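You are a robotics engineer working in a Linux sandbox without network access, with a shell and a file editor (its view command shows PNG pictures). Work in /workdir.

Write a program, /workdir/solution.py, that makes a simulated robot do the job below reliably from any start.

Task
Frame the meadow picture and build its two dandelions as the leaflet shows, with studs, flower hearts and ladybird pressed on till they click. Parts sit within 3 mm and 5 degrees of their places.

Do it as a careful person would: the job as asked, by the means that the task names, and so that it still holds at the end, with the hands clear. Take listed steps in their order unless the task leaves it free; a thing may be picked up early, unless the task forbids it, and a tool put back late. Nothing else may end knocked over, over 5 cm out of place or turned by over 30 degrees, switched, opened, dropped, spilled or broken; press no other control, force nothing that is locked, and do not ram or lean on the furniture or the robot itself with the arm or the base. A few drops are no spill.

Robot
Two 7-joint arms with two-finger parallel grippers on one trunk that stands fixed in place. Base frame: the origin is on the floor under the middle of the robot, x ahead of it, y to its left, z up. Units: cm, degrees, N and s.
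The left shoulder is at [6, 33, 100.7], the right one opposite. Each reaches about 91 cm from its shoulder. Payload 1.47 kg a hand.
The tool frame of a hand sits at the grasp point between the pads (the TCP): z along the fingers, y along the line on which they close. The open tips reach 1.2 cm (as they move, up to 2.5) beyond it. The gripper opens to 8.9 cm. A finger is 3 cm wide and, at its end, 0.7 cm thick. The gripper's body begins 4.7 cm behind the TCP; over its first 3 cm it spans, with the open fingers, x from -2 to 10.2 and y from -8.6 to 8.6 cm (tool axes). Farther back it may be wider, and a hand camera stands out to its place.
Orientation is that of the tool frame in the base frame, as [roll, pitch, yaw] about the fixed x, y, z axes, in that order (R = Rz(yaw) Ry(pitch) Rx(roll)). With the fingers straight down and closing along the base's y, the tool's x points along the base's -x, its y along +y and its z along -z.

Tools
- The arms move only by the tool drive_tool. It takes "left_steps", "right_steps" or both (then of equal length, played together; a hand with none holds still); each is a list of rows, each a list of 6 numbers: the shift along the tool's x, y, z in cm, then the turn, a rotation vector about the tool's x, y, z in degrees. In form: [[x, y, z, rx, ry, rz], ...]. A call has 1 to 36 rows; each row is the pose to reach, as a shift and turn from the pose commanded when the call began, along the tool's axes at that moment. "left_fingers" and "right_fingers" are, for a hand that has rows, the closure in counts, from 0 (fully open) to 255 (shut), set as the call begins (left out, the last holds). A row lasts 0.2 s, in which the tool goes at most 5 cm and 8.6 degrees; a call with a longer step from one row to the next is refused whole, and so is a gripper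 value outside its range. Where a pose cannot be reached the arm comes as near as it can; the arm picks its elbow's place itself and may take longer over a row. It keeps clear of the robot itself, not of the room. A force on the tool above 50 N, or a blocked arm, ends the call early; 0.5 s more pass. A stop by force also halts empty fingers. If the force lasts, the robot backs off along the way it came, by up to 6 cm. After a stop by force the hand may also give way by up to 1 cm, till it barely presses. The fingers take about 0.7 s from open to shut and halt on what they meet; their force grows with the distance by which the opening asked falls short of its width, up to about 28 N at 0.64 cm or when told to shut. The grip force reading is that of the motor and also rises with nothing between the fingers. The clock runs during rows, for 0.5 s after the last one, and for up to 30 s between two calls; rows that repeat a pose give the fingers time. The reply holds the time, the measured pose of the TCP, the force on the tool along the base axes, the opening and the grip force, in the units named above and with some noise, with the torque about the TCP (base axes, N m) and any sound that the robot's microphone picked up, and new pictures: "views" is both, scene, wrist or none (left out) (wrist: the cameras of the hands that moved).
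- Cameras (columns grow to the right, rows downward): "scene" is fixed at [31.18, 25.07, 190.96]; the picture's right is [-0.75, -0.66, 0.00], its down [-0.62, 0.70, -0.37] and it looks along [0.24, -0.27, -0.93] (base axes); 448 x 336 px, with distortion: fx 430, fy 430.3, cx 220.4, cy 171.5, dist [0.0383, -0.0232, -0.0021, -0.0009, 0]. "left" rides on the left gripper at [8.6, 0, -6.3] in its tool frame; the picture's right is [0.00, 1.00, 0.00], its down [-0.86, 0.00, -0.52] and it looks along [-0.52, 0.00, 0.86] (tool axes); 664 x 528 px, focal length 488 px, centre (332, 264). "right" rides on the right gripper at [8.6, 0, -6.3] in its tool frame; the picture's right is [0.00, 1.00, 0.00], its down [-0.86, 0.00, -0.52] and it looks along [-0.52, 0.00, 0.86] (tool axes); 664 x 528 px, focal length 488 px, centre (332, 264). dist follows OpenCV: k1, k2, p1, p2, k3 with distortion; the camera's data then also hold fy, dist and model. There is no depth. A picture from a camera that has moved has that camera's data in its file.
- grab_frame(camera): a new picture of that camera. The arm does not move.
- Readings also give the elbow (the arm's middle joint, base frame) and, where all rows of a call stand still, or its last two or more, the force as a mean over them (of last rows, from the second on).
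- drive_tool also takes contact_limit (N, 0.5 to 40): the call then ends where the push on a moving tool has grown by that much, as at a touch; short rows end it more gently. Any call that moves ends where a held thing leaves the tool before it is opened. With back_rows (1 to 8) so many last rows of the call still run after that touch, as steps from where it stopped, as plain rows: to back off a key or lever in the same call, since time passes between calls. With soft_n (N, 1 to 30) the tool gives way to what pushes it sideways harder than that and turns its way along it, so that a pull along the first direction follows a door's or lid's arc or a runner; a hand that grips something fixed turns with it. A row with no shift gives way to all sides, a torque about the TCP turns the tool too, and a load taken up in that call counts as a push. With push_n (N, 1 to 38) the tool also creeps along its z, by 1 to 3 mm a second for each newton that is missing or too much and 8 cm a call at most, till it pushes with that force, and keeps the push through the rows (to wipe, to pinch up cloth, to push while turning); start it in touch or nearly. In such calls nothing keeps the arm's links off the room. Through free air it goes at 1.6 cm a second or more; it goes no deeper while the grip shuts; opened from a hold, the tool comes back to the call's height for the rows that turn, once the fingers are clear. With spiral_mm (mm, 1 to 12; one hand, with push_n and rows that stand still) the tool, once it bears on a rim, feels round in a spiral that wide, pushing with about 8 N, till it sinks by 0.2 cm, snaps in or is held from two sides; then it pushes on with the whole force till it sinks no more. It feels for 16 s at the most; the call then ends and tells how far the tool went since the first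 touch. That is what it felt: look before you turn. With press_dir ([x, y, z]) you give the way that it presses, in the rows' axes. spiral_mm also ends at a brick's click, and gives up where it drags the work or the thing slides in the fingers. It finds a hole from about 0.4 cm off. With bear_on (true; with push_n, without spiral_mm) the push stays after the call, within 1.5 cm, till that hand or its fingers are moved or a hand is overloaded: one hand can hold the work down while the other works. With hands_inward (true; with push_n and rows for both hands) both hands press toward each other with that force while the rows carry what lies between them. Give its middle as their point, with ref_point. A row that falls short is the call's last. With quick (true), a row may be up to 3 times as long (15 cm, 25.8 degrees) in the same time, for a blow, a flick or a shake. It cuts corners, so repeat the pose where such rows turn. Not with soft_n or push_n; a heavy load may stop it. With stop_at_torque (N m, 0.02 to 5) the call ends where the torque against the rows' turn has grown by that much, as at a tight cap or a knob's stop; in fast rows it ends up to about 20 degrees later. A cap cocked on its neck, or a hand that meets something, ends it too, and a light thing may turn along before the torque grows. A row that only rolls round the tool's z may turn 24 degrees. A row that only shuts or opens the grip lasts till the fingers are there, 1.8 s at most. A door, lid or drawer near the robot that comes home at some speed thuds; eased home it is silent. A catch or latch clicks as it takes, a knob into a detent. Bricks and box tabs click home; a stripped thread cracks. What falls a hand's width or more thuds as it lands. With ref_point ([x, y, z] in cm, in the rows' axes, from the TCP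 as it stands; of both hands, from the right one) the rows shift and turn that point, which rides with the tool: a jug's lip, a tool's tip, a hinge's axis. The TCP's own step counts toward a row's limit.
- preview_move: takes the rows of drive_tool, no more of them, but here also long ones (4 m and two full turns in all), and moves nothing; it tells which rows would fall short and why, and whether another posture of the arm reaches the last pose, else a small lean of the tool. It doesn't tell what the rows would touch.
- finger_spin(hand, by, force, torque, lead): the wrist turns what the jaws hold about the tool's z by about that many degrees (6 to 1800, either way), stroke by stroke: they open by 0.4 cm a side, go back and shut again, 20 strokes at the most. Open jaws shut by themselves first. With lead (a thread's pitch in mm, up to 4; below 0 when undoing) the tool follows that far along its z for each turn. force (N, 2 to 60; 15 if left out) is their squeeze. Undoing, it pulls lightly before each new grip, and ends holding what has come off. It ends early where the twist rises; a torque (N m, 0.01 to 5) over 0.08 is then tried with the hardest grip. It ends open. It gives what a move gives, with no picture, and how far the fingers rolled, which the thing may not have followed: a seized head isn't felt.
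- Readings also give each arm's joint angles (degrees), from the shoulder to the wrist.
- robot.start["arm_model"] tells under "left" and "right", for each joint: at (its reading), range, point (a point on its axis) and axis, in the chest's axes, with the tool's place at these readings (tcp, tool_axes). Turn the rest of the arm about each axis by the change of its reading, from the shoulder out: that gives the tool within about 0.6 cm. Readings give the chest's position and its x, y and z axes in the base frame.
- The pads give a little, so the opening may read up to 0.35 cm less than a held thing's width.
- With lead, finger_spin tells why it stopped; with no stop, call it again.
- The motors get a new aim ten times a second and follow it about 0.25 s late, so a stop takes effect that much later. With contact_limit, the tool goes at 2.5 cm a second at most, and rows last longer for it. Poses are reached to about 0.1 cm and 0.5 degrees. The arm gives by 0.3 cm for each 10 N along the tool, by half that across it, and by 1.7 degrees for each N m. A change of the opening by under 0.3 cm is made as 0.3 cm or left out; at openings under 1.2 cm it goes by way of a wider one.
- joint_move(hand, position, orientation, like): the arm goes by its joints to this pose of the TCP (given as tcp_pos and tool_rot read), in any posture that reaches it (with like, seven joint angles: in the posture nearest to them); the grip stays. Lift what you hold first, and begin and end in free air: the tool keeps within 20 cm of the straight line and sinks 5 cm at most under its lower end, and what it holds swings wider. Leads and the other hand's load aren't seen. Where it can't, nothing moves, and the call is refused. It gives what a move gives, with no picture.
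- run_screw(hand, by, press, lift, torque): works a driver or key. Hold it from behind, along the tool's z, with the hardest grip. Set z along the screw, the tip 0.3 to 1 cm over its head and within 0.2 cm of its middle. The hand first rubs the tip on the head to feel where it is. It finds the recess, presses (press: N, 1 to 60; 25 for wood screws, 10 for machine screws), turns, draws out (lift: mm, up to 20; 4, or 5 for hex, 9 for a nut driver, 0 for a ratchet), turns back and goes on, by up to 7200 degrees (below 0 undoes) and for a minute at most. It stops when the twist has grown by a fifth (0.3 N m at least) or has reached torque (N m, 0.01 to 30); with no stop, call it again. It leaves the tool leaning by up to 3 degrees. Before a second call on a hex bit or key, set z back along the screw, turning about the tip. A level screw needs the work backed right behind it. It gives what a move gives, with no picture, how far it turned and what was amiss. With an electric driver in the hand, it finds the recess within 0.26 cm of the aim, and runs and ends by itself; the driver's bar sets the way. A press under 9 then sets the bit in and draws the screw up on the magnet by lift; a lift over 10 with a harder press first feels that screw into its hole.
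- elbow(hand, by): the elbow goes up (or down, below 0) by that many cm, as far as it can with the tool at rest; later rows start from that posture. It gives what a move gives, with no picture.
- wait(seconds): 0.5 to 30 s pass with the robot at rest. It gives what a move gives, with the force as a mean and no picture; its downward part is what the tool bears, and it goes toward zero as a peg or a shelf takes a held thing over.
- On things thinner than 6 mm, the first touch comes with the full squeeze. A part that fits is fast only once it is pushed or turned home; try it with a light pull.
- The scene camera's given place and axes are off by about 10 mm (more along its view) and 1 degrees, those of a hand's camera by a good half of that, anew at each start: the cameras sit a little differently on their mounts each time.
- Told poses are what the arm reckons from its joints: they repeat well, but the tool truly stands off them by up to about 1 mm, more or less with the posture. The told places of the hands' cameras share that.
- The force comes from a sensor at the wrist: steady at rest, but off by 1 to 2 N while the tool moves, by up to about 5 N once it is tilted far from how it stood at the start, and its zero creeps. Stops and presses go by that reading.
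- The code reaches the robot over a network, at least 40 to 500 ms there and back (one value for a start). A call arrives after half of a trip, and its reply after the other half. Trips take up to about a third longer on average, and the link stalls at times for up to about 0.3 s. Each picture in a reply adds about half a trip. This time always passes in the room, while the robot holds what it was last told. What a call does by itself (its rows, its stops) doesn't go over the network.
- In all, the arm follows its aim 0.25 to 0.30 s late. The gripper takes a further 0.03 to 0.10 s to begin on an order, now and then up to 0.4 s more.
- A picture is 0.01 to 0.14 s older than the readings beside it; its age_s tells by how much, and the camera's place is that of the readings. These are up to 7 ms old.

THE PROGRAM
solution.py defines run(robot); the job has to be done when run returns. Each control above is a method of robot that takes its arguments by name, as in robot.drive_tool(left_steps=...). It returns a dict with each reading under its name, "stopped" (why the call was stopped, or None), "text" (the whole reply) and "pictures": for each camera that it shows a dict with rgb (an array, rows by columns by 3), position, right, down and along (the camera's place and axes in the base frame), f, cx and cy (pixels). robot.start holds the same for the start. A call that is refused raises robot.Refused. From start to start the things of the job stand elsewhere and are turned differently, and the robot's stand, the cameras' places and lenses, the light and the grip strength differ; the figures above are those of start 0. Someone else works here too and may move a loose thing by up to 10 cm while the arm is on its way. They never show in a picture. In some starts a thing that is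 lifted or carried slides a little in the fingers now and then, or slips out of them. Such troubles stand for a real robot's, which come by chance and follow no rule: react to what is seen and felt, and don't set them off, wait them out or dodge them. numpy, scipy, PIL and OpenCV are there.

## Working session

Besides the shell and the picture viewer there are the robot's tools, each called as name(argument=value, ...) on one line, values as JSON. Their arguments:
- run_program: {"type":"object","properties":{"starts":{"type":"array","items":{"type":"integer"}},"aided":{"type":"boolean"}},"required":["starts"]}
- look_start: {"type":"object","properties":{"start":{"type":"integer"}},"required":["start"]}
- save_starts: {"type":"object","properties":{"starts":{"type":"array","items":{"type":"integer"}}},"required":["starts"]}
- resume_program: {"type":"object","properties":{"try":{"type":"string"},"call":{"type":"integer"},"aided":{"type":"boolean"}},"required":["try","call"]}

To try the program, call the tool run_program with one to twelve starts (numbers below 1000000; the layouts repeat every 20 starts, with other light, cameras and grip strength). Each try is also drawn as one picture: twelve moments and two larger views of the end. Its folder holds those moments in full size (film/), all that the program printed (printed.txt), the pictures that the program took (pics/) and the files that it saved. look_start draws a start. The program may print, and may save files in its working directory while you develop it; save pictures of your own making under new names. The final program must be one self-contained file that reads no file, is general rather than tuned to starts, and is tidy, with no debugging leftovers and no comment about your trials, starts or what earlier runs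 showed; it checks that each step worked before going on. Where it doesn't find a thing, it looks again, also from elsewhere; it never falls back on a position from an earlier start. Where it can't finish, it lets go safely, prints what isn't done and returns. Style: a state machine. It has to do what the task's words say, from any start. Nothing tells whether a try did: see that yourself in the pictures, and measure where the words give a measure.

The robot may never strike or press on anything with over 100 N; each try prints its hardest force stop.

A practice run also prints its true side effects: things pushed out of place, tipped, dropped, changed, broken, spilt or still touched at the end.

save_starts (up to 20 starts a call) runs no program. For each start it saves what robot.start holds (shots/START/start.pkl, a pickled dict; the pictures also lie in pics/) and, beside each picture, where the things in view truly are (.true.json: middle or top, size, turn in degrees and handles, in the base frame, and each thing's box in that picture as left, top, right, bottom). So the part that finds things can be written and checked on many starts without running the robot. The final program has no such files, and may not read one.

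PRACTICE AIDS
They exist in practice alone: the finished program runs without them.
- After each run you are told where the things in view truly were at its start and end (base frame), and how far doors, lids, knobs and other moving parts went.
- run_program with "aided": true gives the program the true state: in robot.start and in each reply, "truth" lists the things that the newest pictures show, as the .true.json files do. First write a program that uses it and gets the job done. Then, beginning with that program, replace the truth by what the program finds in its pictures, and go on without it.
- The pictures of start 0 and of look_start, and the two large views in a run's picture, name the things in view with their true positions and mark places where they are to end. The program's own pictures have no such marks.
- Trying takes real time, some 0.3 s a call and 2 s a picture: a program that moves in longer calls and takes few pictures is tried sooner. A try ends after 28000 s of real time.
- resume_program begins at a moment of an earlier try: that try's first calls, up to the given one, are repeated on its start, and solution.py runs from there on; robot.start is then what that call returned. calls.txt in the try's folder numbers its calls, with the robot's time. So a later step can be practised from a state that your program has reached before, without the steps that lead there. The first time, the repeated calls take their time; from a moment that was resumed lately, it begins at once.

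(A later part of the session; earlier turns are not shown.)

View /workdir/v/s1.png

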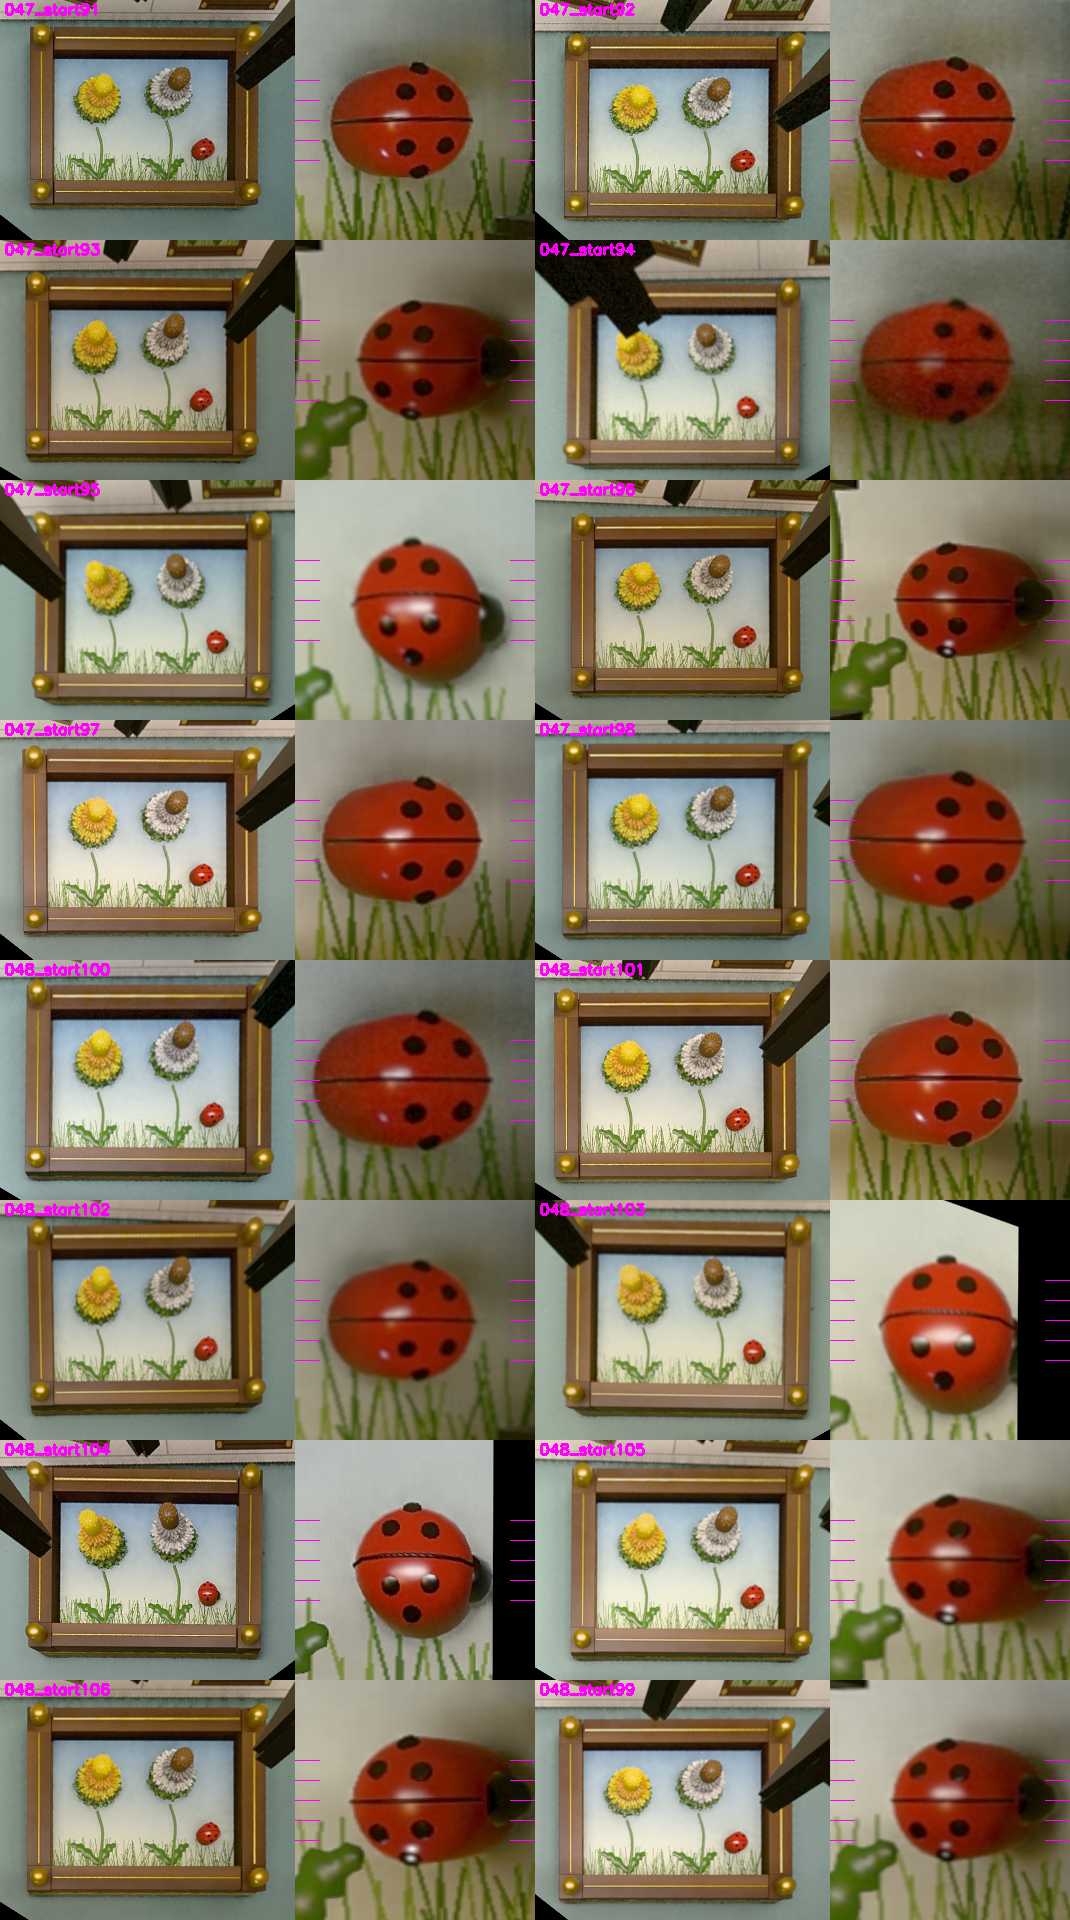

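```bash
cd /workdir && wc -l solution.py && grep -nE "open\(|imwrite|np\.save|pickle|truth|\bdebug|TODO|start [0-9]|trial|earlier run" solution.py; grep -nE "^(import|from) " solution.py; sed -n 1,40p solution.py; grep -n "print(" solution.py
```

```text
2417 solution.py
497:        trials = np.vstack([parents, parents[chance.integers(len(parents), size=count)]
499:        u, v = np.moveaxis(np.rint(pixels + np.tensordot(trials, flow, 1)).astype(int)
505:        score = strength / (strength + 0.08) @ weights - 0.004 * (trials ** 2).sum(1)
506:        parents = trials[np.argsort(-score)[:12]]
6:from bisect import insort
7:from collections import Counter
8:from contextlib import suppress
9:from copy import copy
10:from dataclasses import dataclass, field, replace
11:from enum import Enum, auto
12:from functools import cache, cached_property
13:from itertools import islice, product, takewhile
15:import cv2
16:import numpy as np
17:from numpy.linalg import inv, norm
18:from scipy.ndimage import gaussian_filter1d
19:from scipy.spatial import ConvexHull
20:from scipy.spatial.transform import Rotation
"""Frame the meadow picture and build its two dandelions (units: cm, degrees, N).

Each hand calibrates its camera on the picture board and maps the table. Then every
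part is found, picked, measured in the fingers together with its peg, set on and checked.
"""
from bisect import insort
from collections import Counter
from contextlib import suppress
from copy import copy
from dataclasses import dataclass, field, replace
from enum import Enum, auto
from functools import cache, cached_property
from itertools import islice, product, takewhile

import cv2
import numpy as np
from numpy.linalg import inv, norm
from scipy.ndimage import gaussian_filter1d
from scipy.spatial import ConvexHull
from scipy.spatial.transform import Rotation


# ---------------------------------------------------------------- geometry

X, Y, Z = np.eye(3)
FINGERS_DOWN = np.diag([-1.0, 1.0, -1.0, 1.0])


def frame(place=(0, 0, 0), turn=(0, 0, 0)):
    """A pose from a place and a rotation vector."""
    pose = np.eye(4)
    pose[:3, :3] = Rotation.from_rotvec(turn, degrees=True).as_matrix()
    pose[:3, 3] = place
    return pose


def flat(place, yaw=0.0):
    return frame(place, Z * yaw)


1014:    def footprint(self, margin=0.0):
1024:        return bare[self.footprint()].mean() > 0.4 or FINE.read(bare, self.spine()).sum() > 3
1153:    def footprint(self, margin=0.0, slide=(0, 0, 0)):
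1169:        return np.median(sample(view.smooth, pixels)[seen & self.footprint(3)], axis=0)
1177:        return cells & np.isin(labels, labels[cells & (self.ground | self.footprint(1.5))])
1182:        self.ground |= cells | self.footprint(1)
1184:        taken = self.footprint(1.5) | np.any([part.footprint(0.5) for part in known], axis=0)
1187:            around = guess.footprint(1.9) & ~guess.footprint(0.4)
1261:                | np.any([part.footprint(1.2) for part in self.loose], axis=0))
1658:        taken = ~scene.level_ground() | scene.footprint(1) | reserved
1659:        taken |= np.any([p.footprint() for p in scene.loose if p is not part], axis=0)
1720:        prints = [(p, p.footprint(2.4 if p.kind is LONG_RAIL else 0.6)) for p in scene.loose]
1721:        here = scene.footprint(0.6)
1728:            swept = scene.footprint(0.6, shift) & ~here
1836:                print(f"{state.name}: {trouble}")
1932:        print("The picture board was not found.")
2003:            print(f"No {kind.name} was found.")
2008:        self.plan = (planner.relay(blockers, reserved=scene.footprint(2, shift))
2022:        print(f"No way was found to take the {parts[0].kind.name}.")
2028:        around = parts[0].footprint(3)
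2029:        neighbours = [p for p in scene.loose if p is not parts[0] and around[p.footprint()].any()]
2068:        scene.ground |= part.footprint(0.4)
2274:        print("Not done: " + ", ".join(self.faults) if self.faults else "The picture is finished.")
2349:            cells &= ~Part(kind, pose).footprint(1.5)
2395:        print("The picture board was not found again.")
2412:        print("Not done:", ", ".join(self.faults + unpressed + [str(step) for step in self.steps]))
```

run_program(starts=[107,108,109,110,111,112,113,114])

```text
start 107: the program ran to its end; ended at 929 s after 457 calls; force stops 0; side effects: none; picture: runs/049_start107/film.png
truly, at the start (base frame, cm): long frame rail middle [41.5, 3.6, 74.9], turned 89.0 degrees; short frame rail middle [55.4, -25.3, 74.9], turned 162.0 degrees; long frame rail middle [47.4, -3.3, 74.9], turned -84.0 degrees; short frame rail middle [38.0, -23.9, 74.9], turned 86.0 degrees; calyx middle [66.0, 17.4, 74.4], turned -140.0 degrees; wide petal ring middle [61.6, 28.2, 74.4], turned -141.0 degrees; small petal ring middle [39.8, 21.6, 74.4], turned 122.0 degrees; calyx middle [50.2, 29.6, 74.4], turned -73.0 degrees; wide petal ring middle [54.7, 17.9, 74.4], turned -127.0 degrees; small petal ring middle [76.4, 25.4, 74.4], turned -174.0 degrees; corner stud middle [49.7, -38.3, 74.7], turned -105.0 degrees; corner stud middle [42.7, -25.5, 74.7], turned 23.0 degrees; corner stud middle [40.1, -38.6, 74.7], turned -27.0 degrees; corner stud middle [54.2, -35.3, 74.7], turned -96.0 degrees; flower heart middle [43.2, 27.6, 74.7], turned -138.0 degrees; flower heart middle [47.6, 21.4, 74.7], turned -147.0 degrees
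truly, at the end (base frame, cm): long frame rail middle [70.3, -3.8, 76.1], turned -90.0 degrees; short frame rail middle [61.6, -15.4, 76.1], turned 180.0 degrees; long frame rail middle [53.0, -3.7, 76.1], turned -90.0 degrees; short frame rail middle [61.6, 7.9, 76.1], turned 180.0 degrees; calyx middle [63.8, 1.4, 76.1], turned -148.0 degrees; wide petal ring middle [63.8, 1.4, 77.0], turned -171.0 degrees; small petal ring middle [63.8, 1.5, 77.9], turned 107.0 degrees; calyx middle [64.6, -6.8, 76.1], turned -104.0 degrees; wide petal ring middle [64.5, -6.7, 77.0], turned -150.0 degrees; small petal ring middle [64.5, -6.7, 77.9], turned 156.0 degrees; corner stud middle [52.9, 7.9, 77.7], turned -61.0 degrees; corner stud middle [52.9, -15.5, 77.7], turned 39.0 degrees; corner stud middle [70.3, 8.0, 77.7], turned 17.0 degrees; corner stud middle [70.3, -15.4, 77.7], turned -82.0 degrees; flower heart middle [63.8, 1.5, 79.2], turned -168.0 degrees; flower heart middle [64.6, -6.7, 79.2], turned -132.0 degrees
The picture is finished.

start 108: the program ran to its end; ended at 963 s after 466 calls; force stops 0; side effects: none; picture: runs/049_start108/film.png
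truly, at the start (base frame, cm): long frame rail middle [42.3, 6.6, 74.9], turned 92.0 degrees; short frame rail middle [62.9, -16.0, 74.9], turned 3.0 degrees; long frame rail middle [48.2, -0.6, 74.9], turned -90.0 degrees; short frame rail middle [67.8, -34.4, 74.9], turned 125.0 degrees; calyx middle [40.7, 42.5, 74.4], turned -26.0 degrees; wide petal ring middle [67.5, 30.5, 74.4], turned -61.0 degrees; small petal ring middle [60.6, 31.6, 74.4], turned -175.0 degrees; calyx middle [78.0, 34.7, 74.4], turned 161.0 degrees; wide petal ring middle [65.2, 20.0, 74.4], turned 138.0 degrees; small petal ring middle [57.2, 40.8, 74.4], turned 77.0 degrees; corner stud middle [35.8, 14.3, 74.7], turned -108.0 degrees; corner stud middle [42.1, -28.2, 74.7], turned -37.0 degrees; corner stud middle [41.2, -21.0, 74.7], turned -109.0 degrees; corner stud middle [51.5, -23.5, 74.7], turned 111.0 degrees; flower heart middle [57.6, 22.3, 74.7], turned -123.0 degrees; flower heart middle [51.6, 34.1, 74.7], turned -77.0 degrees
truly, at the end (base frame, cm): long frame rail middle [70.2, 1.3, 76.1], turned -90.0 degrees; short frame rail middle [61.5, -10.4, 76.1], turned 0.0 degrees; long frame rail middle [52.9, 1.4, 76.1], turned -90.0 degrees; short frame rail middle [61.7, 13.1, 76.1], turned 180.0 degrees; calyx middle [63.8, 6.5, 76.1], turned -87.0 degrees; wide petal ring middle [63.8, 6.4, 77.0], turned -92.0 degrees; small petal ring middle [63.8, 6.5, 77.9], turned 155.0 degrees; calyx middle [64.5, -1.7, 76.1], turned 146.0 degrees; wide petal ring middle [64.6, -1.7, 77.0], turned 106.0 degrees; small petal ring middle [64.5, -1.7, 77.9], turned 31.0 degrees; corner stud middle [52.9, 13.1, 77.7], turned -121.0 degrees; corner stud middle [70.3, 13.0, 77.7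], turned -8.0 degrees; corner stud middle [70.2, -10.4, 77.7], turned -79.0 degrees; corner stud middle [52.8, -10.3, 77.7], turned 126.0 degrees; flower heart middle [63.8, 6.5, 79.2], turned 72.0 degrees; flower heart middle [64.5, -1.7, 79.2], turned -121.0 degrees
The picture is finished.

start 109: the program ran to its end; ended at 867 s after 462 calls; force stops 0; side effects: none; picture: runs/049_start109/film.png
truly, at the start (base frame, cm): long frame rail middle [40.1, 2.6, 74.9], turned -88.0 degrees; short frame rail middle [59.5, -22.7, 74.9], turned -3.0 degrees; long frame rail middle [45.9, 0.9, 74.9], turned -88.0 degrees; short frame rail middle [62.2, -27.8, 74.9], turned 0.0 degrees; calyx middle [74.2, 14.5, 74.4], turned -83.0 degrees; wide petal ring middle [44.3, 20.6, 74.4], turned 7.0 degrees; small petal ring middle [77.8, 21.5, 74.4], turned -150.0 degrees; calyx middle [57.2, 18.7, 74.4], turned 41.0 degrees; wide petal ring middle [48.2, 31.1, 74.4], turned 38.0 degrees; small petal ring middle [59.2, 37.6, 74.4], turned -17.0 degrees; corner stud middle [42.8, -15.1, 74.7], turned -26.0 degrees; corner stud middle [45.4, -38.6, 74.7], turned -101.0 degrees; corner stud middle [52.3, -34.0, 74.7], turned 102.0 degrees; corner stud middle [49.1, -30.0, 74.7], turned -89.0 degrees; flower heart middle [66.1, 32.0, 74.7], turned -44.0 degrees; flower heart middle [64.0, 15.6, 74.7], turned -61.0 degrees
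truly, at the end (base frame, cm): long frame rail middle [70.3, -3.8, 76.1], turned 90.0 degrees; short frame rail middle [61.5, -15.5, 76.1], turned 0.0 degrees; long frame rail middle [52.9, -3.7, 76.1], turned -90.0 degrees; short frame rail middle [61.6, 7.9, 76.1], turned 180.0 degrees; calyx middle [64.6, -6.8, 76.1], turned -99.0 degrees; wide petal ring middle [63.8, 1.4, 77.0], turned -9.0 degrees; small petal ring middle [63.8, 1.3, 77.9], turned 180.0 degrees; calyx middle [63.8, 1.3, 76.1], turned 11.0 degrees; wide petal ring middle [64.6, -6.8, 77.0], turned 8.0 degrees; small petal ring middle [64.5, -6.9, 77.9], turned -62.0 degrees; corner stud middle [52.8, -15.4, 77.7], turned -26.0 degrees; corner stud middle [70.3, 7.9, 77.7], turned -56.0 degrees; corner stud middle [52.9, 8.0, 77.7], turned 147.0 degrees; corner stud middle [70.2, -15.5, 77.7], turned -74.0 degrees; flower heart middle [63.8, 1.4, 79.2], turned -74.0 degrees; flower heart middle [64.5, -6.8, 79.2], turned -76.0 degrees
The picture is finished.

start 110: the program ran to its end; ended at 835 s after 457 calls; force stops 0; side effects: none; picture: runs/049_start110/film.png
truly, at the start (base frame, cm): long frame rail middle [40.1, -6.8, 74.9], turned -92.0 degrees; short frame rail middle [50.1, -31.7, 74.9], turned 93.0 degrees; long frame rail middle [47.0, -1.7, 74.9], turned -95.0 degrees; short frame rail middle [71.0, -35.7, 74.9], turned 21.0 degrees; calyx middle [63.8, 24.7, 74.4], turned 164.0 degrees; wide petal ring middle [42.5, 28.5, 74.4], turned -83.0 degrees; small petal ring middle [67.0, 15.9, 74.4], turned -158.0 degrees; calyx middle [61.0, 36.3, 74.4], turned 18.0 degrees; wide petal ring middle [55.4, 19.9, 74.4], turned 80.0 degrees; small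 petal ring middle [47.5, 16.9, 74.4], turned -12.0 degrees; corner stud middle [61.0, -43.3, 74.7], turned 41.0 degrees; corner stud middle [43.2, -31.2, 74.7], turned 88.0 degrees; corner stud middle [50.5, -47.3, 74.7], turned -25.0 degrees; corner stud middle [45.4, -43.5, 74.7], turned -148.0 degrees; flower heart middle [39.7, 20.2, 74.7], turned 12.0 degrees; flower heart middle [56.7, 29.0, 74.7], turned -82.0 degrees
truly, at the end (base frame, cm): long frame rail middle [70.4, -3.5, 76.1], turned 90.0 degrees; short frame rail middle [61.7, -15.3, 76.1], turned 180.0 degrees; long frame rail middle [53.0, -3.5, 76.1], turned -90.0 degrees; short frame rail middle [61.6, 8.1, 76.1], turned 180.0 degrees; calyx middle [63.9, 1.6, 76.1], turned 134.0 degrees; wide petal ring middle [63.8, 1.7, 77.0], turned -112.0 degrees; small petal ring middle [63.9, 1.6, 77.9], turned -172.0 degrees; calyx middle [64.6, -6.6, 76.1], turned 3.0 degrees; wide petal ring middle [64.6, -6.6, 77.0], turned 55.0 degrees; small petal ring middle [64.6, -6.6, 77.9], turned -16.0 degrees; corner stud middle [70.3, -15.2, 77.7], turned 71.0 degrees; corner stud middle [52.9, -15.3, 77.7], turned 88.0 degrees; corner stud middle [70.3, 8.2, 77.7], turned 34.0 degrees; corner stud middle [52.9, 8.1, 77.7], turned -88.0 degrees; flower heart middle [63.8, 1.6, 79.2], turned -3.0 degrees; flower heart middle [64.6, -6.6, 79.2], turned -81.0 degrees
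The picture is finished.

start 111: the program ran to its end; ended at 946 s after 488 calls; force stops 0; side effects: none; picture: runs/049_start111/film.png
truly, at the start (base frame, cm): long frame rail middle [45.5, -8.4, 74.9], turned -82.0 degrees; short frame rail middle [66.1, -47.7, 74.9], turned 72.0 degrees; long frame rail middle [53.4, -11.0, 74.9], turned -90.0 degrees; short frame rail middle [65.1, -32.8, 74.9], turned 4.0 degrees; calyx middle [53.3, 16.5, 74.4], turned 98.0 degrees; wide petal ring middle [83.4, 16.8, 74.4], turned 98.0 degrees; small petal ring middle [61.9, 11.1, 74.4], turned -173.0 degrees; calyx middle [71.3, 22.7, 74.4], turned 69.0 degrees; wide petal ring middle [46.8, 28.7, 74.4], turned 174.0 degrees; small petal ring middle [75.1, 11.5, 74.4], turned -95.0 degrees; corner stud middle [70.6, -25.3, 74.7], turned 144.0 degrees; corner stud middle [54.7, -52.3, 74.7], turned -100.0 degrees; corner stud middle [56.2, -42.7, 74.7], turned -30.0 degrees; corner stud middle [47.6, -29.3, 74.7], turned -161.0 degrees; flower heart middle [63.6, 26.9, 74.7], turned 29.0 degrees; flower heart middle [64.1, 16.5, 74.7], turned -85.0 degrees
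truly, at the end (base frame, cm): long frame rail middle [75.3, -8.5, 76.1], turned 90.0 degrees; short frame rail middle [66.5, 3.2, 76.1], turned -180.0 degrees; long frame rail middle [57.9, -8.5, 76.1], turned -90.0 degrees; short frame rail middle [66.6, -20.2, 76.1], turned 0.0 degrees; calyx middle [68.8, -3.3, 76.1], turned 98.0 degrees; wide petal ring middle [68.8, -3.3, 77.0], turned 68.0 degrees; small petal ring middle [68.7, -3.3, 77.9], turned 173.0 degrees; calyx middle [69.6, -11.5, 76.1], turned 54.0 degrees; wide petal ring middle [69.6, -11.5, 77.0], turned 143.0 degrees; small petal ring middle [69.5, -11.5, 77.9], turned -110.0 degrees; corner stud middle [75.3, -20.2, 77.7], turned 144.0 degrees; corner stud middle [75.2, 3.2, 77.7], turned -44.0 degrees; corner stud middle [57.8, 3.2, 77.7], turned 13.0 degrees; corner stud middle [57.9, -20.2, 77.7], turned -146.0 degrees; flower heart middle [68.7, -3.3, 79.2], turned -1.0 degrees; flower heart middle [69.5, -11.5, 79.2], turned -71.0 degrees
The picture is finished.

start 112: the program ran to its end; ended at 1007 s after 516 calls; force stops 0; side effects: none; picture: runs/049_start112/film.png
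truly, at the start (base frame, cm): long frame rail middle [41.5, -12.1, 74.9], turned -85.0 degrees; short frame rail middle [60.7, -32.2, 74.9], turned 11.0 degrees; long frame rail middle [47.0, -14.4, 74.9], turned -90.0 degrees; short frame rail middle [68.4, -43.6, 74.9], turned 173.0 degrees; calyx middle [51.4, 13.8, 74.4], turned 174.0 degrees; wide petal ring middle [71.6, 14.5, 74.4], turned -130.0 degrees; small petal ring middle [45.2, 23.9, 74.4], turned -132.0 degrees; calyx middle [61.2, 11.6, 74.4], turned -63.0 degrees; wide petal ring middle [65.5, 24.6, 74.4], turned -110.0 degrees; small petal ring middle [47.8, 4.1, 74.4], turned 81.0 degrees; corner stud middle [48.4, -49.1, 74.7], turned 39.0 degrees; corner stud middle [52.5, -39.2, 74.7], turned -132.0 degrees; corner stud middle [37.2, -36.8, 74.7], turned -84.0 degrees; corner stud middle [47.2, -53.5, 74.7], turned -129.0 degrees; flower heart middle [84.1, 11.4, 74.7], turned -133.0 degrees; flower heart middle [35.8, -5.4, 74.7], turned 141.0 degrees
truly, at the end (base frame, cm): long frame rail middle [70.3, -13.4, 76.1], turned -90.0 degrees; short frame rail middle [61.6, -25.1, 76.1], turned 0.0 degrees; long frame rail middle [53.0, -13.4, 76.1], turned -90.0 degrees; short frame rail middle [61.6, -1.8, 76.1], turned -180.0 degrees; calyx middle [64.6, -16.5, 76.1], turned 125.0 degrees; wide petal ring middle [63.7, -8.3, 77.0], turned -145.0 degrees; small petal ring middle [63.7, -8.2, 77.9], turned -162.0 degrees; calyx middle [63.8, -8.3, 76.1], turned -92.0 degrees; wide petal ring middle [64.6, -16.4, 77.0], turned -140.0 degrees; small petal ring middle [64.6, -16.4, 77.9], turned 52.0 degrees; corner stud middle [70.3, -25.1, 77.7], turned 69.0 degrees; corner stud middle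 [52.9, -25.2, 77.7], turned -117.0 degrees; corner stud middle [52.8, -1.8, 77.7], turned -39.0 degrees; corner stud middle [70.2, -1.7, 77.7], turned -96.0 degrees; flower heart middle [63.8, -8.2, 79.2], turned -148.0 degrees; flower heart middle [64.6, -16.4, 79.2], turned 112.0 degrees
PICK: the fingers hold 4.51 cm, not a calyx
The picture is finished.

start 113: the program ran to its end; ended at 1049 s after 518 calls; force stops 0; side effects: none; picture: runs/049_start113/film.png
truly, at the start (base frame, cm): long frame rail middle [45.0, 10.2, 74.9], turned -100.0 degrees; short frame rail middle [69.8, -28.6, 74.9], turned 76.0 degrees; long frame rail middle [52.9, -2.0, 74.9], turned -92.0 degrees; short frame rail middle [53.8, -35.0, 74.9], turned 0.0 degrees; calyx middle [64.2, 21.1, 74.4], turned 151.0 degrees; wide petal ring middle [89.8, 33.0, 74.4], turned 128.0 degrees; small petal ring middle [54.4, 26.8, 74.4], turned -113.0 degrees; calyx middle [48.1, 35.8, 74.4], turned -77.0 degrees; wide petal ring middle [62.0, 30.4, 74.4], turned 11.0 degrees; small petal ring middle [44.5, 27.2, 74.4], turned 134.0 degrees; corner stud middle [69.0, -14.7, 74.7], turned 105.0 degrees; corner stud middle [43.8, -15.3, 74.7], turned -8.0 degrees; corner stud middle [46.4, -10.3, 74.7], turned -34.0 degrees; corner stud middle [55.7, -24.9, 74.7], turned 2.0 degrees; flower heart middle [72.2, 31.8, 74.7], turned 78.0 degrees; flower heart middle [66.7, 41.9, 74.7], turned 174.0 degrees
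truly, at the end (base frame, cm): long frame rail middle [75.1, 1.3, 76.1], turned 90.0 degrees; short frame rail middle [66.5, -10.5, 76.1], turned 180.0 degrees; long frame rail middle [57.9, 1.3, 76.1], turned -90.0 degrees; short frame rail middle [66.5, 12.9, 76.1], turned -180.0 degrees; calyx middle [68.7, 6.4, 76.1], turned 151.0 degrees; wide petal ring middle [68.7, 6.4, 77.0], turned 99.0 degrees; small petal ring middle [68.7, 6.4, 77.9], turned -143.0 degrees; calyx middle [69.5, -1.8, 76.1], turned -107.0 degrees; wide petal ring middle [69.4, -1.8, 77.0], turned -16.0 degrees; small petal ring middle [69.4, -1.8, 77.9], turned 104.0 degrees; corner stud middle [75.2, -10.5, 77.7], turned 105.0 degrees; corner stud middle [57.8, 12.9, 77.7], turned 8.0 degrees; corner stud middle [57.8, -10.5, 77.7], turned -37.0 degrees; corner stud middle [75.2, 12.9, 77.7], turned 27.0 degrees; flower heart middle [68.7, 6.4, 79.2], turned 48.0 degrees; flower heart middle [69.5, -1.8, 79.2], turned 129.0 degrees
PICK: the fingers hold 4.53 cm, not a calyx
ALIGN: stopped in row 4 (left hand): the held thing left the tool; the commanded pose is now the measured one
The picture is finished.

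start 114: the program ran to its end; ended at 1428 s after 663 calls; force stops 0; side effects: none; picture: runs/049_start114/film.png
truly, at the start (base frame, cm): long frame rail middle [42.4, 3.6, 74.9], turned -92.0 degrees; short frame rail middle [61.5, -16.2, 74.9], turned -4.0 degrees; long frame rail middle [48.4, -0.7, 74.9], turned -89.0 degrees; short frame rail middle [60.4, -28.0, 74.9], turned 4.0 degrees; calyx middle [44.3, 27.5, 74.4], turned -14.0 degrees; wide petal ring middle [69.5, 24.6, 74.4], turned -120.0 degrees; small petal ring middle [85.5, 27.0, 74.4], turned -160.0 degrees; calyx middle [62.0, 38.5, 74.4], turned 49.0 degrees; wide petal ring middle [43.2, 38.6, 74.4], turned 132.0 degrees; small petal ring middle [77.1, 31.8, 74.4], turned 149.0 degrees; corner stud middle [37.5, -7.5, 74.7], turned -150.0 degrees; corner stud middle [39.7, -19.9, 74.7], turned 58.0 degrees; corner stud middle [42.1, -39.5, 74.7], turned 74.0 degrees; corner stud middle [41.2, -15.8, 74.7], turned 153.0 degrees; flower heart middle [60.1, 21.4, 74.7], turned 143.0 degrees; flower heart middle [35.6, 23.8, 74.7], turned 165.0 degrees
truly, at the end (base frame, cm): long frame rail middle [53.0, 1.6, 76.1], turned -90.0 degrees; short frame rail middle [61.6, -10.2, 76.1], turned 0.0 degrees; long frame rail middle [70.4, 1.5, 76.1], turned -90.0 degrees; short frame rail middle [61.7, 13.2, 76.1], turned -180.0 degrees; calyx middle [63.8, 6.6, 76.1], turned -43.0 degrees; wide petal ring middle [63.8, 6.6, 77.0], turned -149.0 degrees; small petal ring middle [63.8, 6.6, 77.9], turned 166.0 degrees; calyx middle [64.6, -1.5, 76.1], turned 20.0 degrees; wide petal ring middle [64.6, -1.5, 77.0], turned 88.0 degrees; small petal ring middle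 [64.6, -1.5, 77.9], turned 118.0 degrees; corner stud middle [70.3, -10.2, 77.7], turned -153.0 degrees; corner stud middle [53.0, 13.2, 77.7], turned 88.0 degrees; corner stud middle [70.4, 13.2, 77.7], turned -161.0 degrees; corner stud middle [52.9, -10.2, 77.7], turned 154.0 degrees; flower heart middle [63.8, 6.7, 79.2], turned 68.0 degrees; flower heart middle [64.6, -1.5, 79.2], turned 90.0 degrees
PICK: stopped in row 2 (left hand): the held thing left the tool; the commanded pose is now the measured one
No way was found to take the long rail.
PICK: the fingers hold 1.64 cm, not a short rail
ALIGN: stopped (right hand): the held thing left the tool; the commanded pose is now the measured one
PICK: the ladybird is not where it was
The picture is finished.
```

```bash
cd /workdir && export OMP_NUM_THREADS=1 && python3 dev/end2.py '049_*' && sed -n 1790,2075p solution.py
```

```text
    CHOOSE = auto()
    SLIDE = auto()
    PICK = auto()
    RELAY = auto()
    HAND_OVER = auto()
    ALIGN = auto()
    INSERT = auto()
    CHECK = auto()
    RETAKE = auto()
    PRESS = auto()
    RESTORE = auto()
    RECOVER = auto()
    SET_ASIDE = auto()
    FIND_MOVED = auto()
    FIND_FALLEN = auto()
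    REFIND_BOARD = auto()
    GIVE_UP = auto()
    DONE = auto()


PATIENCE = 70    # states that one step of the leaflet may take
SEARCHES = ((48, 330), (46, 250), (32, 150), (40, 30), (26, 90))    # distance, right hand's wind
BOARD_VIEWS = ((0, 0, 40, 330), (-7, 0, 36, 255), (-3, -7, 42, 180), (0, 7, 34, 90))


class Job:
    """The state machine. Each state is a method that returns the next state."""

    def __init__(self, robot):
        self.setbacks = (Trouble, robot.Refused, ValueError, IndexError, cv2.error)
        self.hands = [Hand(robot, "right"), Hand(robot, "left")]
        self.hand = self.hands[0]
        self.scene = self.plan = self.seat = self.destination = self.lost = self.trouble = None
        self.holding = self.calibrated = self.unpressed = False
        self.effort = self.searches = self.slides = self.impasses = 0
        self.failures, self.misses, self.faults = [], [], []

    def run(self):
        state = State.FIND_BOARD
        while state is not State.DONE:
            self.effort += 1
            if self.effort > PATIENCE:
                state = State.GIVE_UP
            try:
                state = getattr(self, state.name.lower())()
            except self.setbacks as trouble:
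                print(f"{state.name}: {trouble}")
                self.trouble, state = trouble, State.RECOVER

    @property
    def steps(self):
        return LEAFLET[len(self.scene.mounted):] if self.scene else LEAFLET

    @property
    def idle_hand(self):
        return next(hand for hand in self.hands if hand is not self.hand)

    def planner(self):
        return Planner(self.scene, self.hands, self.hand, self.failures)

    def next_step(self):
        self.effort = self.searches = self.slides = self.impasses = 0
        self.failures, self.misses = [], []
        return State.CHOOSE

    # ---- moving about

    def use(self, hand):
        """Makes this the working hand; the other one goes out of its way."""
        if hand is not self.hand:
            self.travel(self.hand.parking)
            self.hand = hand
        if hand.table:
            self.scene.board = shifted(self.scene.board, Z * (hand.table - self.scene.table))

    def travel(self, goal):
        hand, load = self.hand, np.zeros((0, 3))
        if self.holding:
            load = apply(self.plan.grip, self.plan.part.kind.shape.points)
        (start, *stops), stride = self.planner().route(hand, goal, load)
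        if norm(at(start) - at(hand.aim)) > 0.5:
            hand.move(start)
        for stop in stops:
            hand.swing(stop, stride)
        if norm(at(goal) - at(stops[-1])) > 0.1:
            hand.move(goal)

    def look_at(self, target, distance, wind):
        """A picture of the target from a safe pose, or None if there is none."""
        hand, relief = self.hand, Relief(self.scene)
        for other in sorted(range(30, 331, 30), key=lambda w: abs(w - wind)):
            pose = hand.viewpoint(target, distance, other)
            if pose is not None and relief.room(hand.body(pose, hand.width)) == 3:
                self.travel(pose)
                return hand.look()
        return None

    def explore(self, distance, wind, around, enough=lambda: False):
        """Looks over the working hand's half of the table, outward from a place."""
        scene, hand = self.scene, self.hand
        offset = FINE.xy - at(scene.home)[:2]
        todo = (hand.side * offset[..., 1] > -2) & (np.abs(offset) < (30, 52)).all(-1)
        hand.grip(FULL_OPENING)
        while not enough():
            table = FINE.morph(scene.level_ground(), cv2.MORPH_DILATE, 1.5)
            places = FINE.xy[FINE.morph(todo & table, cv2.MORPH_OPEN, 1.5)]
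            if not len(places):
                return
            nearest = places[norm(places - around[:2], axis=1).argmin()]
            target = places[norm(places - nearest, axis=1) < 0.45 * distance].mean(0)
            todo &= ~FINE.within(5, target) & ~FINE.within(5, nearest)
            view = self.look_at(np.r_[target, scene.table], distance, hand.mirrored(wind))
            if view:
                scene.observe(view)
                seen = FINE.morph(FINE.from_above(view, scene.table)[1], cv2.MORPH_ERODE, 3)
                todo &= ~(seen & FINE.within(0.95 * distance, at(view.pose)))

    def lift(self):
        self.hand.move(self.planner().raised(self.hand.aim, hand_points(0)))

    def let_go(self):
        self.hand.grip(self.hand.width + RELEASE)
        self.holding = False
        self.lift()

    # ---- getting to know the place

    def find_board(self):
        """Looks for the board from one place after another."""
        self.scene = None
        for hand in sorted(self.hands, key=lambda h: h is not self.hand):
            hand.forget_camera()
            if at(hand.pose)[2] < 100:
                hand.move(shifted(hand.aim, Z * 6), opening=FULL_OPENING)
        hand = self.hand = self.hands[0]
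        self.hands[1].swing(self.hands[1].parking)
        for x, y, wind in ((62, -5, 330), (62, 15, 300), (72, -15, 300), (52, 0, 240)):
            hand.swing(hand.viewpoint(np.array([x, y, 76]), 50, wind))
            board = spot_board(hand.look(), BOARD, np.arange(64, 85, 2.5), [])
            if board is not None:
                self.scene = Scene(board)
                return State.CALIBRATE
        print("The picture board was not found.")
        return State.GIVE_UP

    def touch_board(self, board, views):
        """How much higher the board is felt to be than seen; adds two close pictures of it."""
        hand = self.hand
        touch = tool_pose(apply(board, (-8.7, 7 * hand.side, SLAB_TOP + tip_reach(0))),
                          yaw_of(board) - 90 * hand.side)
        hand.swing(hand.first_in_reach(shifted(touch, (3, 0, 14)), shifted(touch, Z * 14)))
        views.append(hand.look())
        hand.move(shifted(touch, Z * 6), opening=0)
        if not hand.feel(shifted(touch, Z * -2.2), 2, 0.15):
            raise Trouble("the fingers did not meet the board")
        rise = Z * (at(hand.pose)[2] - at(touch)[2])
        hand.move(shifted(touch, Z * 12))
        hand.grip(FULL_OPENING)
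        yaw, middle = yaw_of(board) + 90 * hand.side, apply(board, (-6, 4 * hand.side, 16))
        hand.swing(hand.first_in_reach(tool_pose(middle, yaw), tool_pose(at(hand.aim), yaw)))
        views.append(hand.look())
        return rise

    def calibrate(self):
        """Each hand finds how its camera sits, feels the table's level and maps its side."""
        scene = self.scene
        for hand in self.hands:
            self.use(hand)
            views = []
            for x, y, distance, wind in BOARD_VIEWS:
                target = at(scene.board) + (x, y * hand.side, 0)
                wind = hand.mirrored(wind - 12 * self.impasses)
                hand.swing(hand.viewpoint(target, distance, wind))
                views.append(hand.look())
            board = fit_camera(hand, views, scene.board, False)
            rise = self.touch_board(board, views)
            hand.camera_error = inv(views[0].told) @ shifted(views[0].pose, rise)
            scene.board = scene.home = fit_camera(hand, views, shifted(board, rise), True)
            hand.doubt, hand.table, hand.table_colour = 0, scene.table, scene.table_colour(views[0])
            for view in views[:len(BOARD_VIEWS)]:
                scene.observe(view)
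            self.explore(*SEARCHES[0], at(scene.board))
        self.calibrated, self.effort, self.impasses = True, 0, 0
        return State.SEARCH if scene.missing() else State.CHOOSE

    def search(self):
        """Looks again for missing parts, each time from elsewhere."""
        scene, around = self.scene, at(self.hand.pose)
        self.searches += 1
        for hand in sorted(self.hands, key=lambda h: h is not self.hand):
            if scene.missing():
                self.use(hand)
                self.explore(*SEARCHES[self.searches % len(SEARCHES)], around,
                             lambda: not scene.missing())
        return State.SEARCH if scene.missing() and self.searches < 3 else State.CHOOSE

    # ---- one part

    def choose(self):
        """Decides between a rescue, a search, a slide of the board, a relay and a mounting."""
        scene, planner, steps = self.scene, self.planner(), self.steps
        self.plan = None
        if not steps:
            return State.RESTORE
        kind, seat = steps[0].kind, scene.board @ steps[0].seat
        fallen = [part for part in scene.loose if part.fallen]
        if fallen:
            self.plan = planner.rescue(fallen[0], steps[0])
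            return State.PICK if self.plan else self.way_out(fallen[:1])
        if kind in scene.missing() and self.searches < len(SEARCHES):
            return State.SEARCH
        parts = [part for part in scene.loose if part.kind is kind]
        if not parts:
            print(f"No {kind.name} was found.")
            return self.look_again(Part(kind, scene.board, fallen=True))
        shift, blockers = planner.slide(steps) if self.may_slide() else (np.zeros(3), [])
        if shift.any() and not blockers:
            return self.slide_by(shift)
        self.plan = (planner.relay(blockers, reserved=scene.footprint(2, shift))
                     or planner.direct(parts, seat) or planner.relay(parts, seat))
        return State.PICK if self.plan else self.way_out(parts)

    def may_slide(self):
        return bool(self.scene.mounted) and self.slides < 3

    def slide_by(self, shift):
        self.destination = shifted(self.scene.board, shift)
        return State.SLIDE

    def way_out(self, parts):
        """For parts that no hand gets at: takes the board or a neighbour away, or looks again."""
        scene, planner = self.scene, self.planner()
        print(f"No way was found to take the {parts[0].kind.name}.")
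        beside = [part for part in parts if -0.5 < part.gap(scene.board) < 3.5]
        if beside and self.may_slide():
            shift, blockers = planner.slide(self.steps, beside)
            if shift.any() and not blockers:
                return self.slide_by(shift)
        around = parts[0].footprint(3)
        neighbours = [p for p in scene.loose if p is not parts[0] and around[p.footprint()].any()]
        self.plan = planner.relay(neighbours, reserved=around) if self.impasses else None
        return State.PICK if self.plan else self.look_again(parts[0])

    def look_again(self, part):
        self.lost, self.misses = part, []
        self.impasses += 1
        if self.impasses > 3:
            return State.GIVE_UP
        return State.FIND_FALLEN if part.fallen else State.FIND_MOVED

    def pick(self):
        """Measures the part from close by and grips it."""
        scene, plan, old, kind = self.scene, self.plan, self.plan.part, self.plan.part.kind
        self.use(plan.hand)
        self.hand.clicked = False
        self.hand.grip(plan.opening)
        self.travel(stand_off(kind, plan.pick))
        if old.fallen:
            scene.loose.remove(old)
            self.misses.append(apply(old.pose, kind.middle))
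            self.hand.take(old, plan.pick)
            self.misses.pop()
            return self.picked()
        part = min((p for p in scene.observe(self.hand.look()) if p.kind is kind),
                   key=lambda p: norm(at(p.pose) - at(old.pose)), default=None)
        if part is None or not part.overlaps(old):
            scene.loose = [p for p in scene.loose if p is not old]
            raise Trouble(f"the {kind.name} is not where it was")
        turn = wrap(yaw_of(part.pose) - yaw_of(old.pose), kind.period) if kind.period else 0
        shift = at(part.pose) - at(old.pose)
        pick = twisted(plan.pick, np.r_[shift, Z * turn], at(old.pose))
        if (abs(turn) > 20 or norm(shift) > 1.5 or self.hand.spare(pick) < -0.5
                or not Relief(scene, part).room(self.hand.body(pick, plan.opening))):
            return State.CHOOSE
        self.hand.take(part, pick)
        plan.part, plan.pick = part, pick
        if not self.measure_grip(self.hand.look()) and len(self.failures) < 3:
            raise Trouble(f"the {kind.name} does not lie between the fingers as it should")
        scene.ground |= part.footprint(0.4)
        scene.loose.remove(part)
        return self.picked()

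    def picked(self):
        self.holding = True
        if self.plan.spot is not None:
            return State.RELAY
```

View /workdir/v/s1.png

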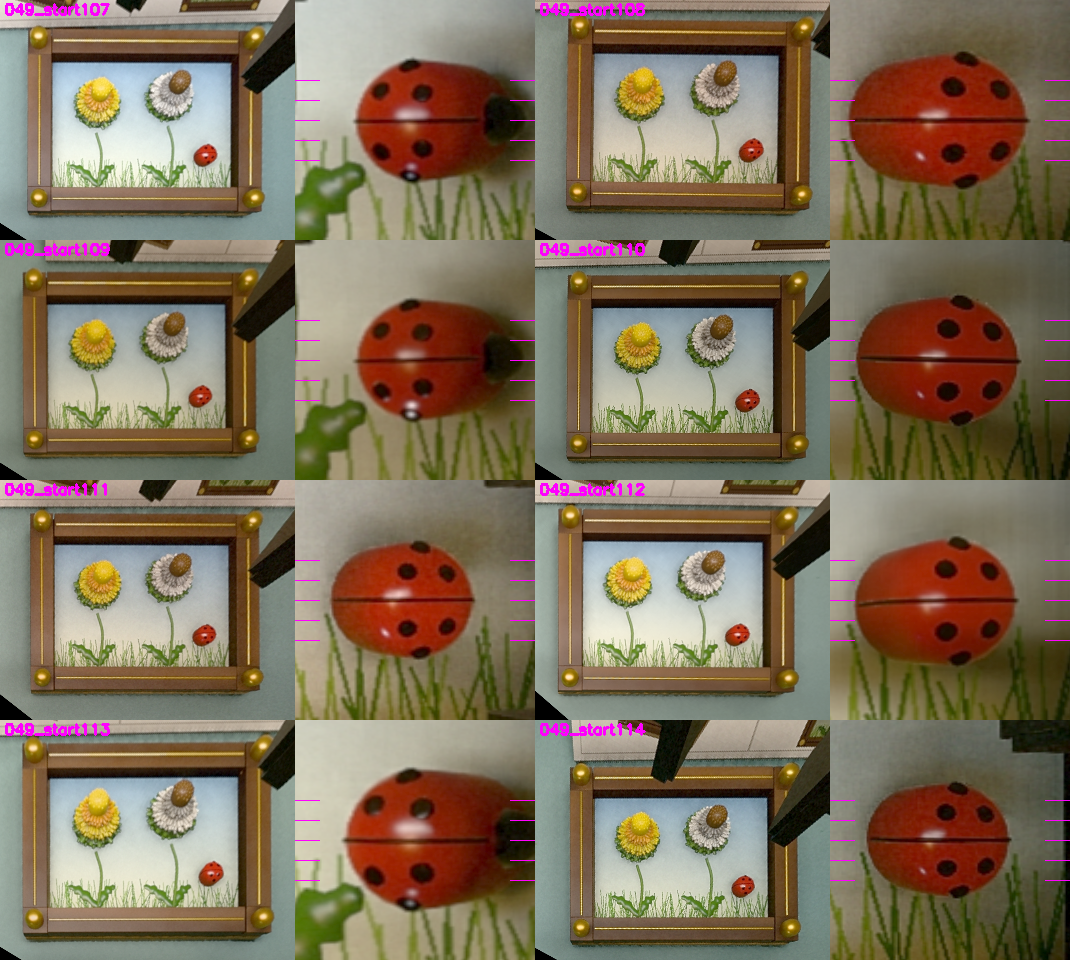

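View /workdir/runs/049_start114/film.png

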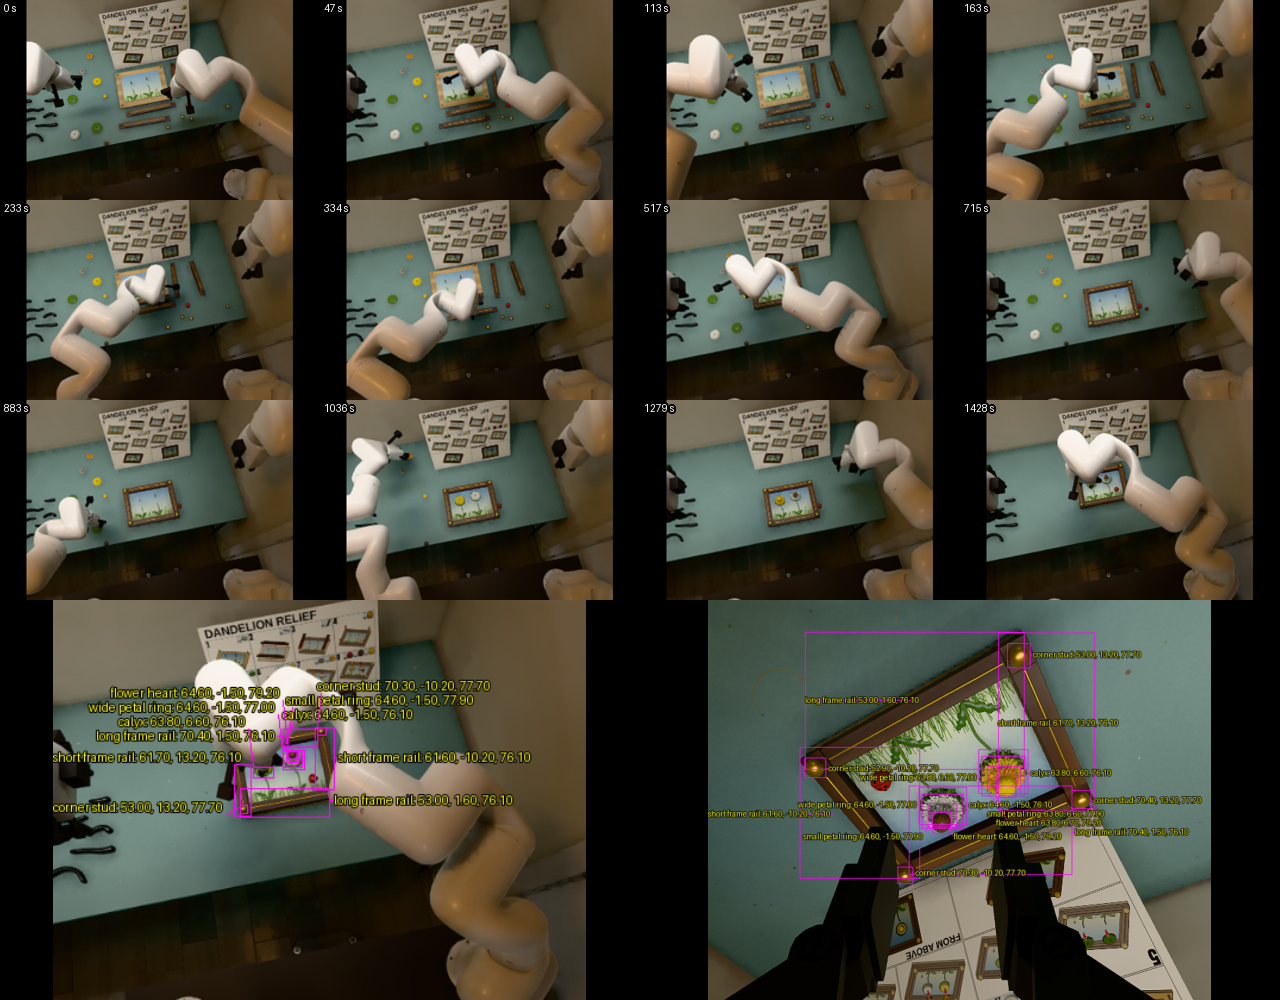

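```bash
cd /workdir && cmp solution.py v/final_2.py && ls -d runs/04[5-9]_* | wc -l && grep -l "The picture is finished" runs/04[5-9]_*/printed.txt | wc -l
echo "slips:"; grep -c "left the tool" runs/04[5-9]_*/printed.txt | grep -v ":0"
echo; grep -v "The picture is finished" runs/04[5-9]_*/printed.txt | sed 's#runs/##; s#/printed.txt##' | cut -c1-170
```

```text
40
40
slips:
runs/045_start77/printed.txt:1
runs/045_start79/printed.txt:1
runs/046_start83/printed.txt:2
runs/046_start85/printed.txt:3
runs/046_start88/printed.txt:1
runs/047_start93/printed.txt:2
runs/047_start94/printed.txt:1
runs/047_start97/printed.txt:2
runs/048_start100/printed.txt:1
runs/048_start102/printed.txt:1
runs/049_start113/printed.txt:1
runs/049_start114/printed.txt:2

045_start77:ALIGN: stopped in row 4 (right hand): the held thing left the tool; the commanded pose is now the measured one
045_start79:ALIGN: stopped (left hand): the held thing left the tool; the commanded pose is now the measured one
045_start81:PICK: the long rail is not where it was
045_start82:PICK: the long rail is not where it was
046_start83:ALIGN: stopped (left hand): the held thing left the tool; the commanded pose is now the measured one
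046_start83:PICK: the fingers met something at the calyx
046_start83:ALIGN: stopped (left hand): the held thing left the tool; the commanded pose is now the measured one
046_start85:PICK: the fingers met something at the short rail
046_start85:ALIGN: stopped in row 4 (right hand): the held thing left the tool; the commanded pose is now the measured one
046_start85:ALIGN: stopped in row 4 (right hand): the held thing left the tool; the commanded pose is now the measured one
046_start85:ALIGN: stopped (left hand): the held thing left the tool; the commanded pose is now the measured one
046_start87:PICK: the brown heart is not where it was
046_start88:PICK: the fingers hold 3.69 cm, not a white wide ring
046_start88:ALIGN: stopped (left hand): the held thing left the tool; the commanded pose is now the measured one
046_start89:PICK: the fingers hold 2.32 cm, not a grey small ring
047_start91:PICK: the fingers hold 1.01 cm, not a stud
047_start93:ALIGN: stopped in row 4 (right hand): the held thing left the tool; the commanded pose is now the measured one
047_start93:ALIGN: stopped in row 4 (left hand): the held thing left the tool; the commanded pose is now the measured one
047_start94:ALIGN: stopped in row 4 (right hand): the held thing left the tool; the commanded pose is now the measured one
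047_start94:PICK: the fingers hold 0.80 cm, not a stud
047_start95:PICK: the fingers hold 0.81 cm, not a stud
047_start97:ALIGN: stopped in row 4 (right hand): the held thing left the tool; the commanded pose is now the measured one
047_start97:PICK: the brown heart does not lie between the fingers as it should
047_start97:ALIGN: stopped in row 4 (right hand): the held thing left the tool; the commanded pose is now the measured one
047_start98:PICK: the fingers hold 1.60 cm, not a short rail
048_start100:PICK: the fingers hold 3.71 cm, not a white wide ring
048_start100:ALIGN: stopped (left hand): the held thing left the tool; the commanded pose is now the measured one
048_start102:RELAY: stopped (right hand): the held thing left the tool; the commanded pose is now the measured one
048_start102:PICK: the fingers hold 1.59 cm, not a short rail
048_start103:INSERT: the short rail did not go onto its peg
048_start99:PICK: the fingers hold 1.60 cm, not a short rail
049_start112:PICK: the fingers hold 4.51 cm, not a calyx
049_start113:PICK: the fingers hold 4.53 cm, not a calyx
049_start113:ALIGN: stopped in row 4 (left hand): the held thing left the tool; the commanded pose is now the measured one
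049_start114:PICK: stopped in row 2 (left hand): the held thing left the tool; the commanded pose is now the measured one
049_start114:No way was found to take the long rail.
049_start114:PICK: the fingers hold 1.64 cm, not a short rail
049_start114:ALIGN: stopped (right hand): the held thing left the tool; the commanded pose is now the measured one
049_start114:PICK: the ladybird is not where it was
```

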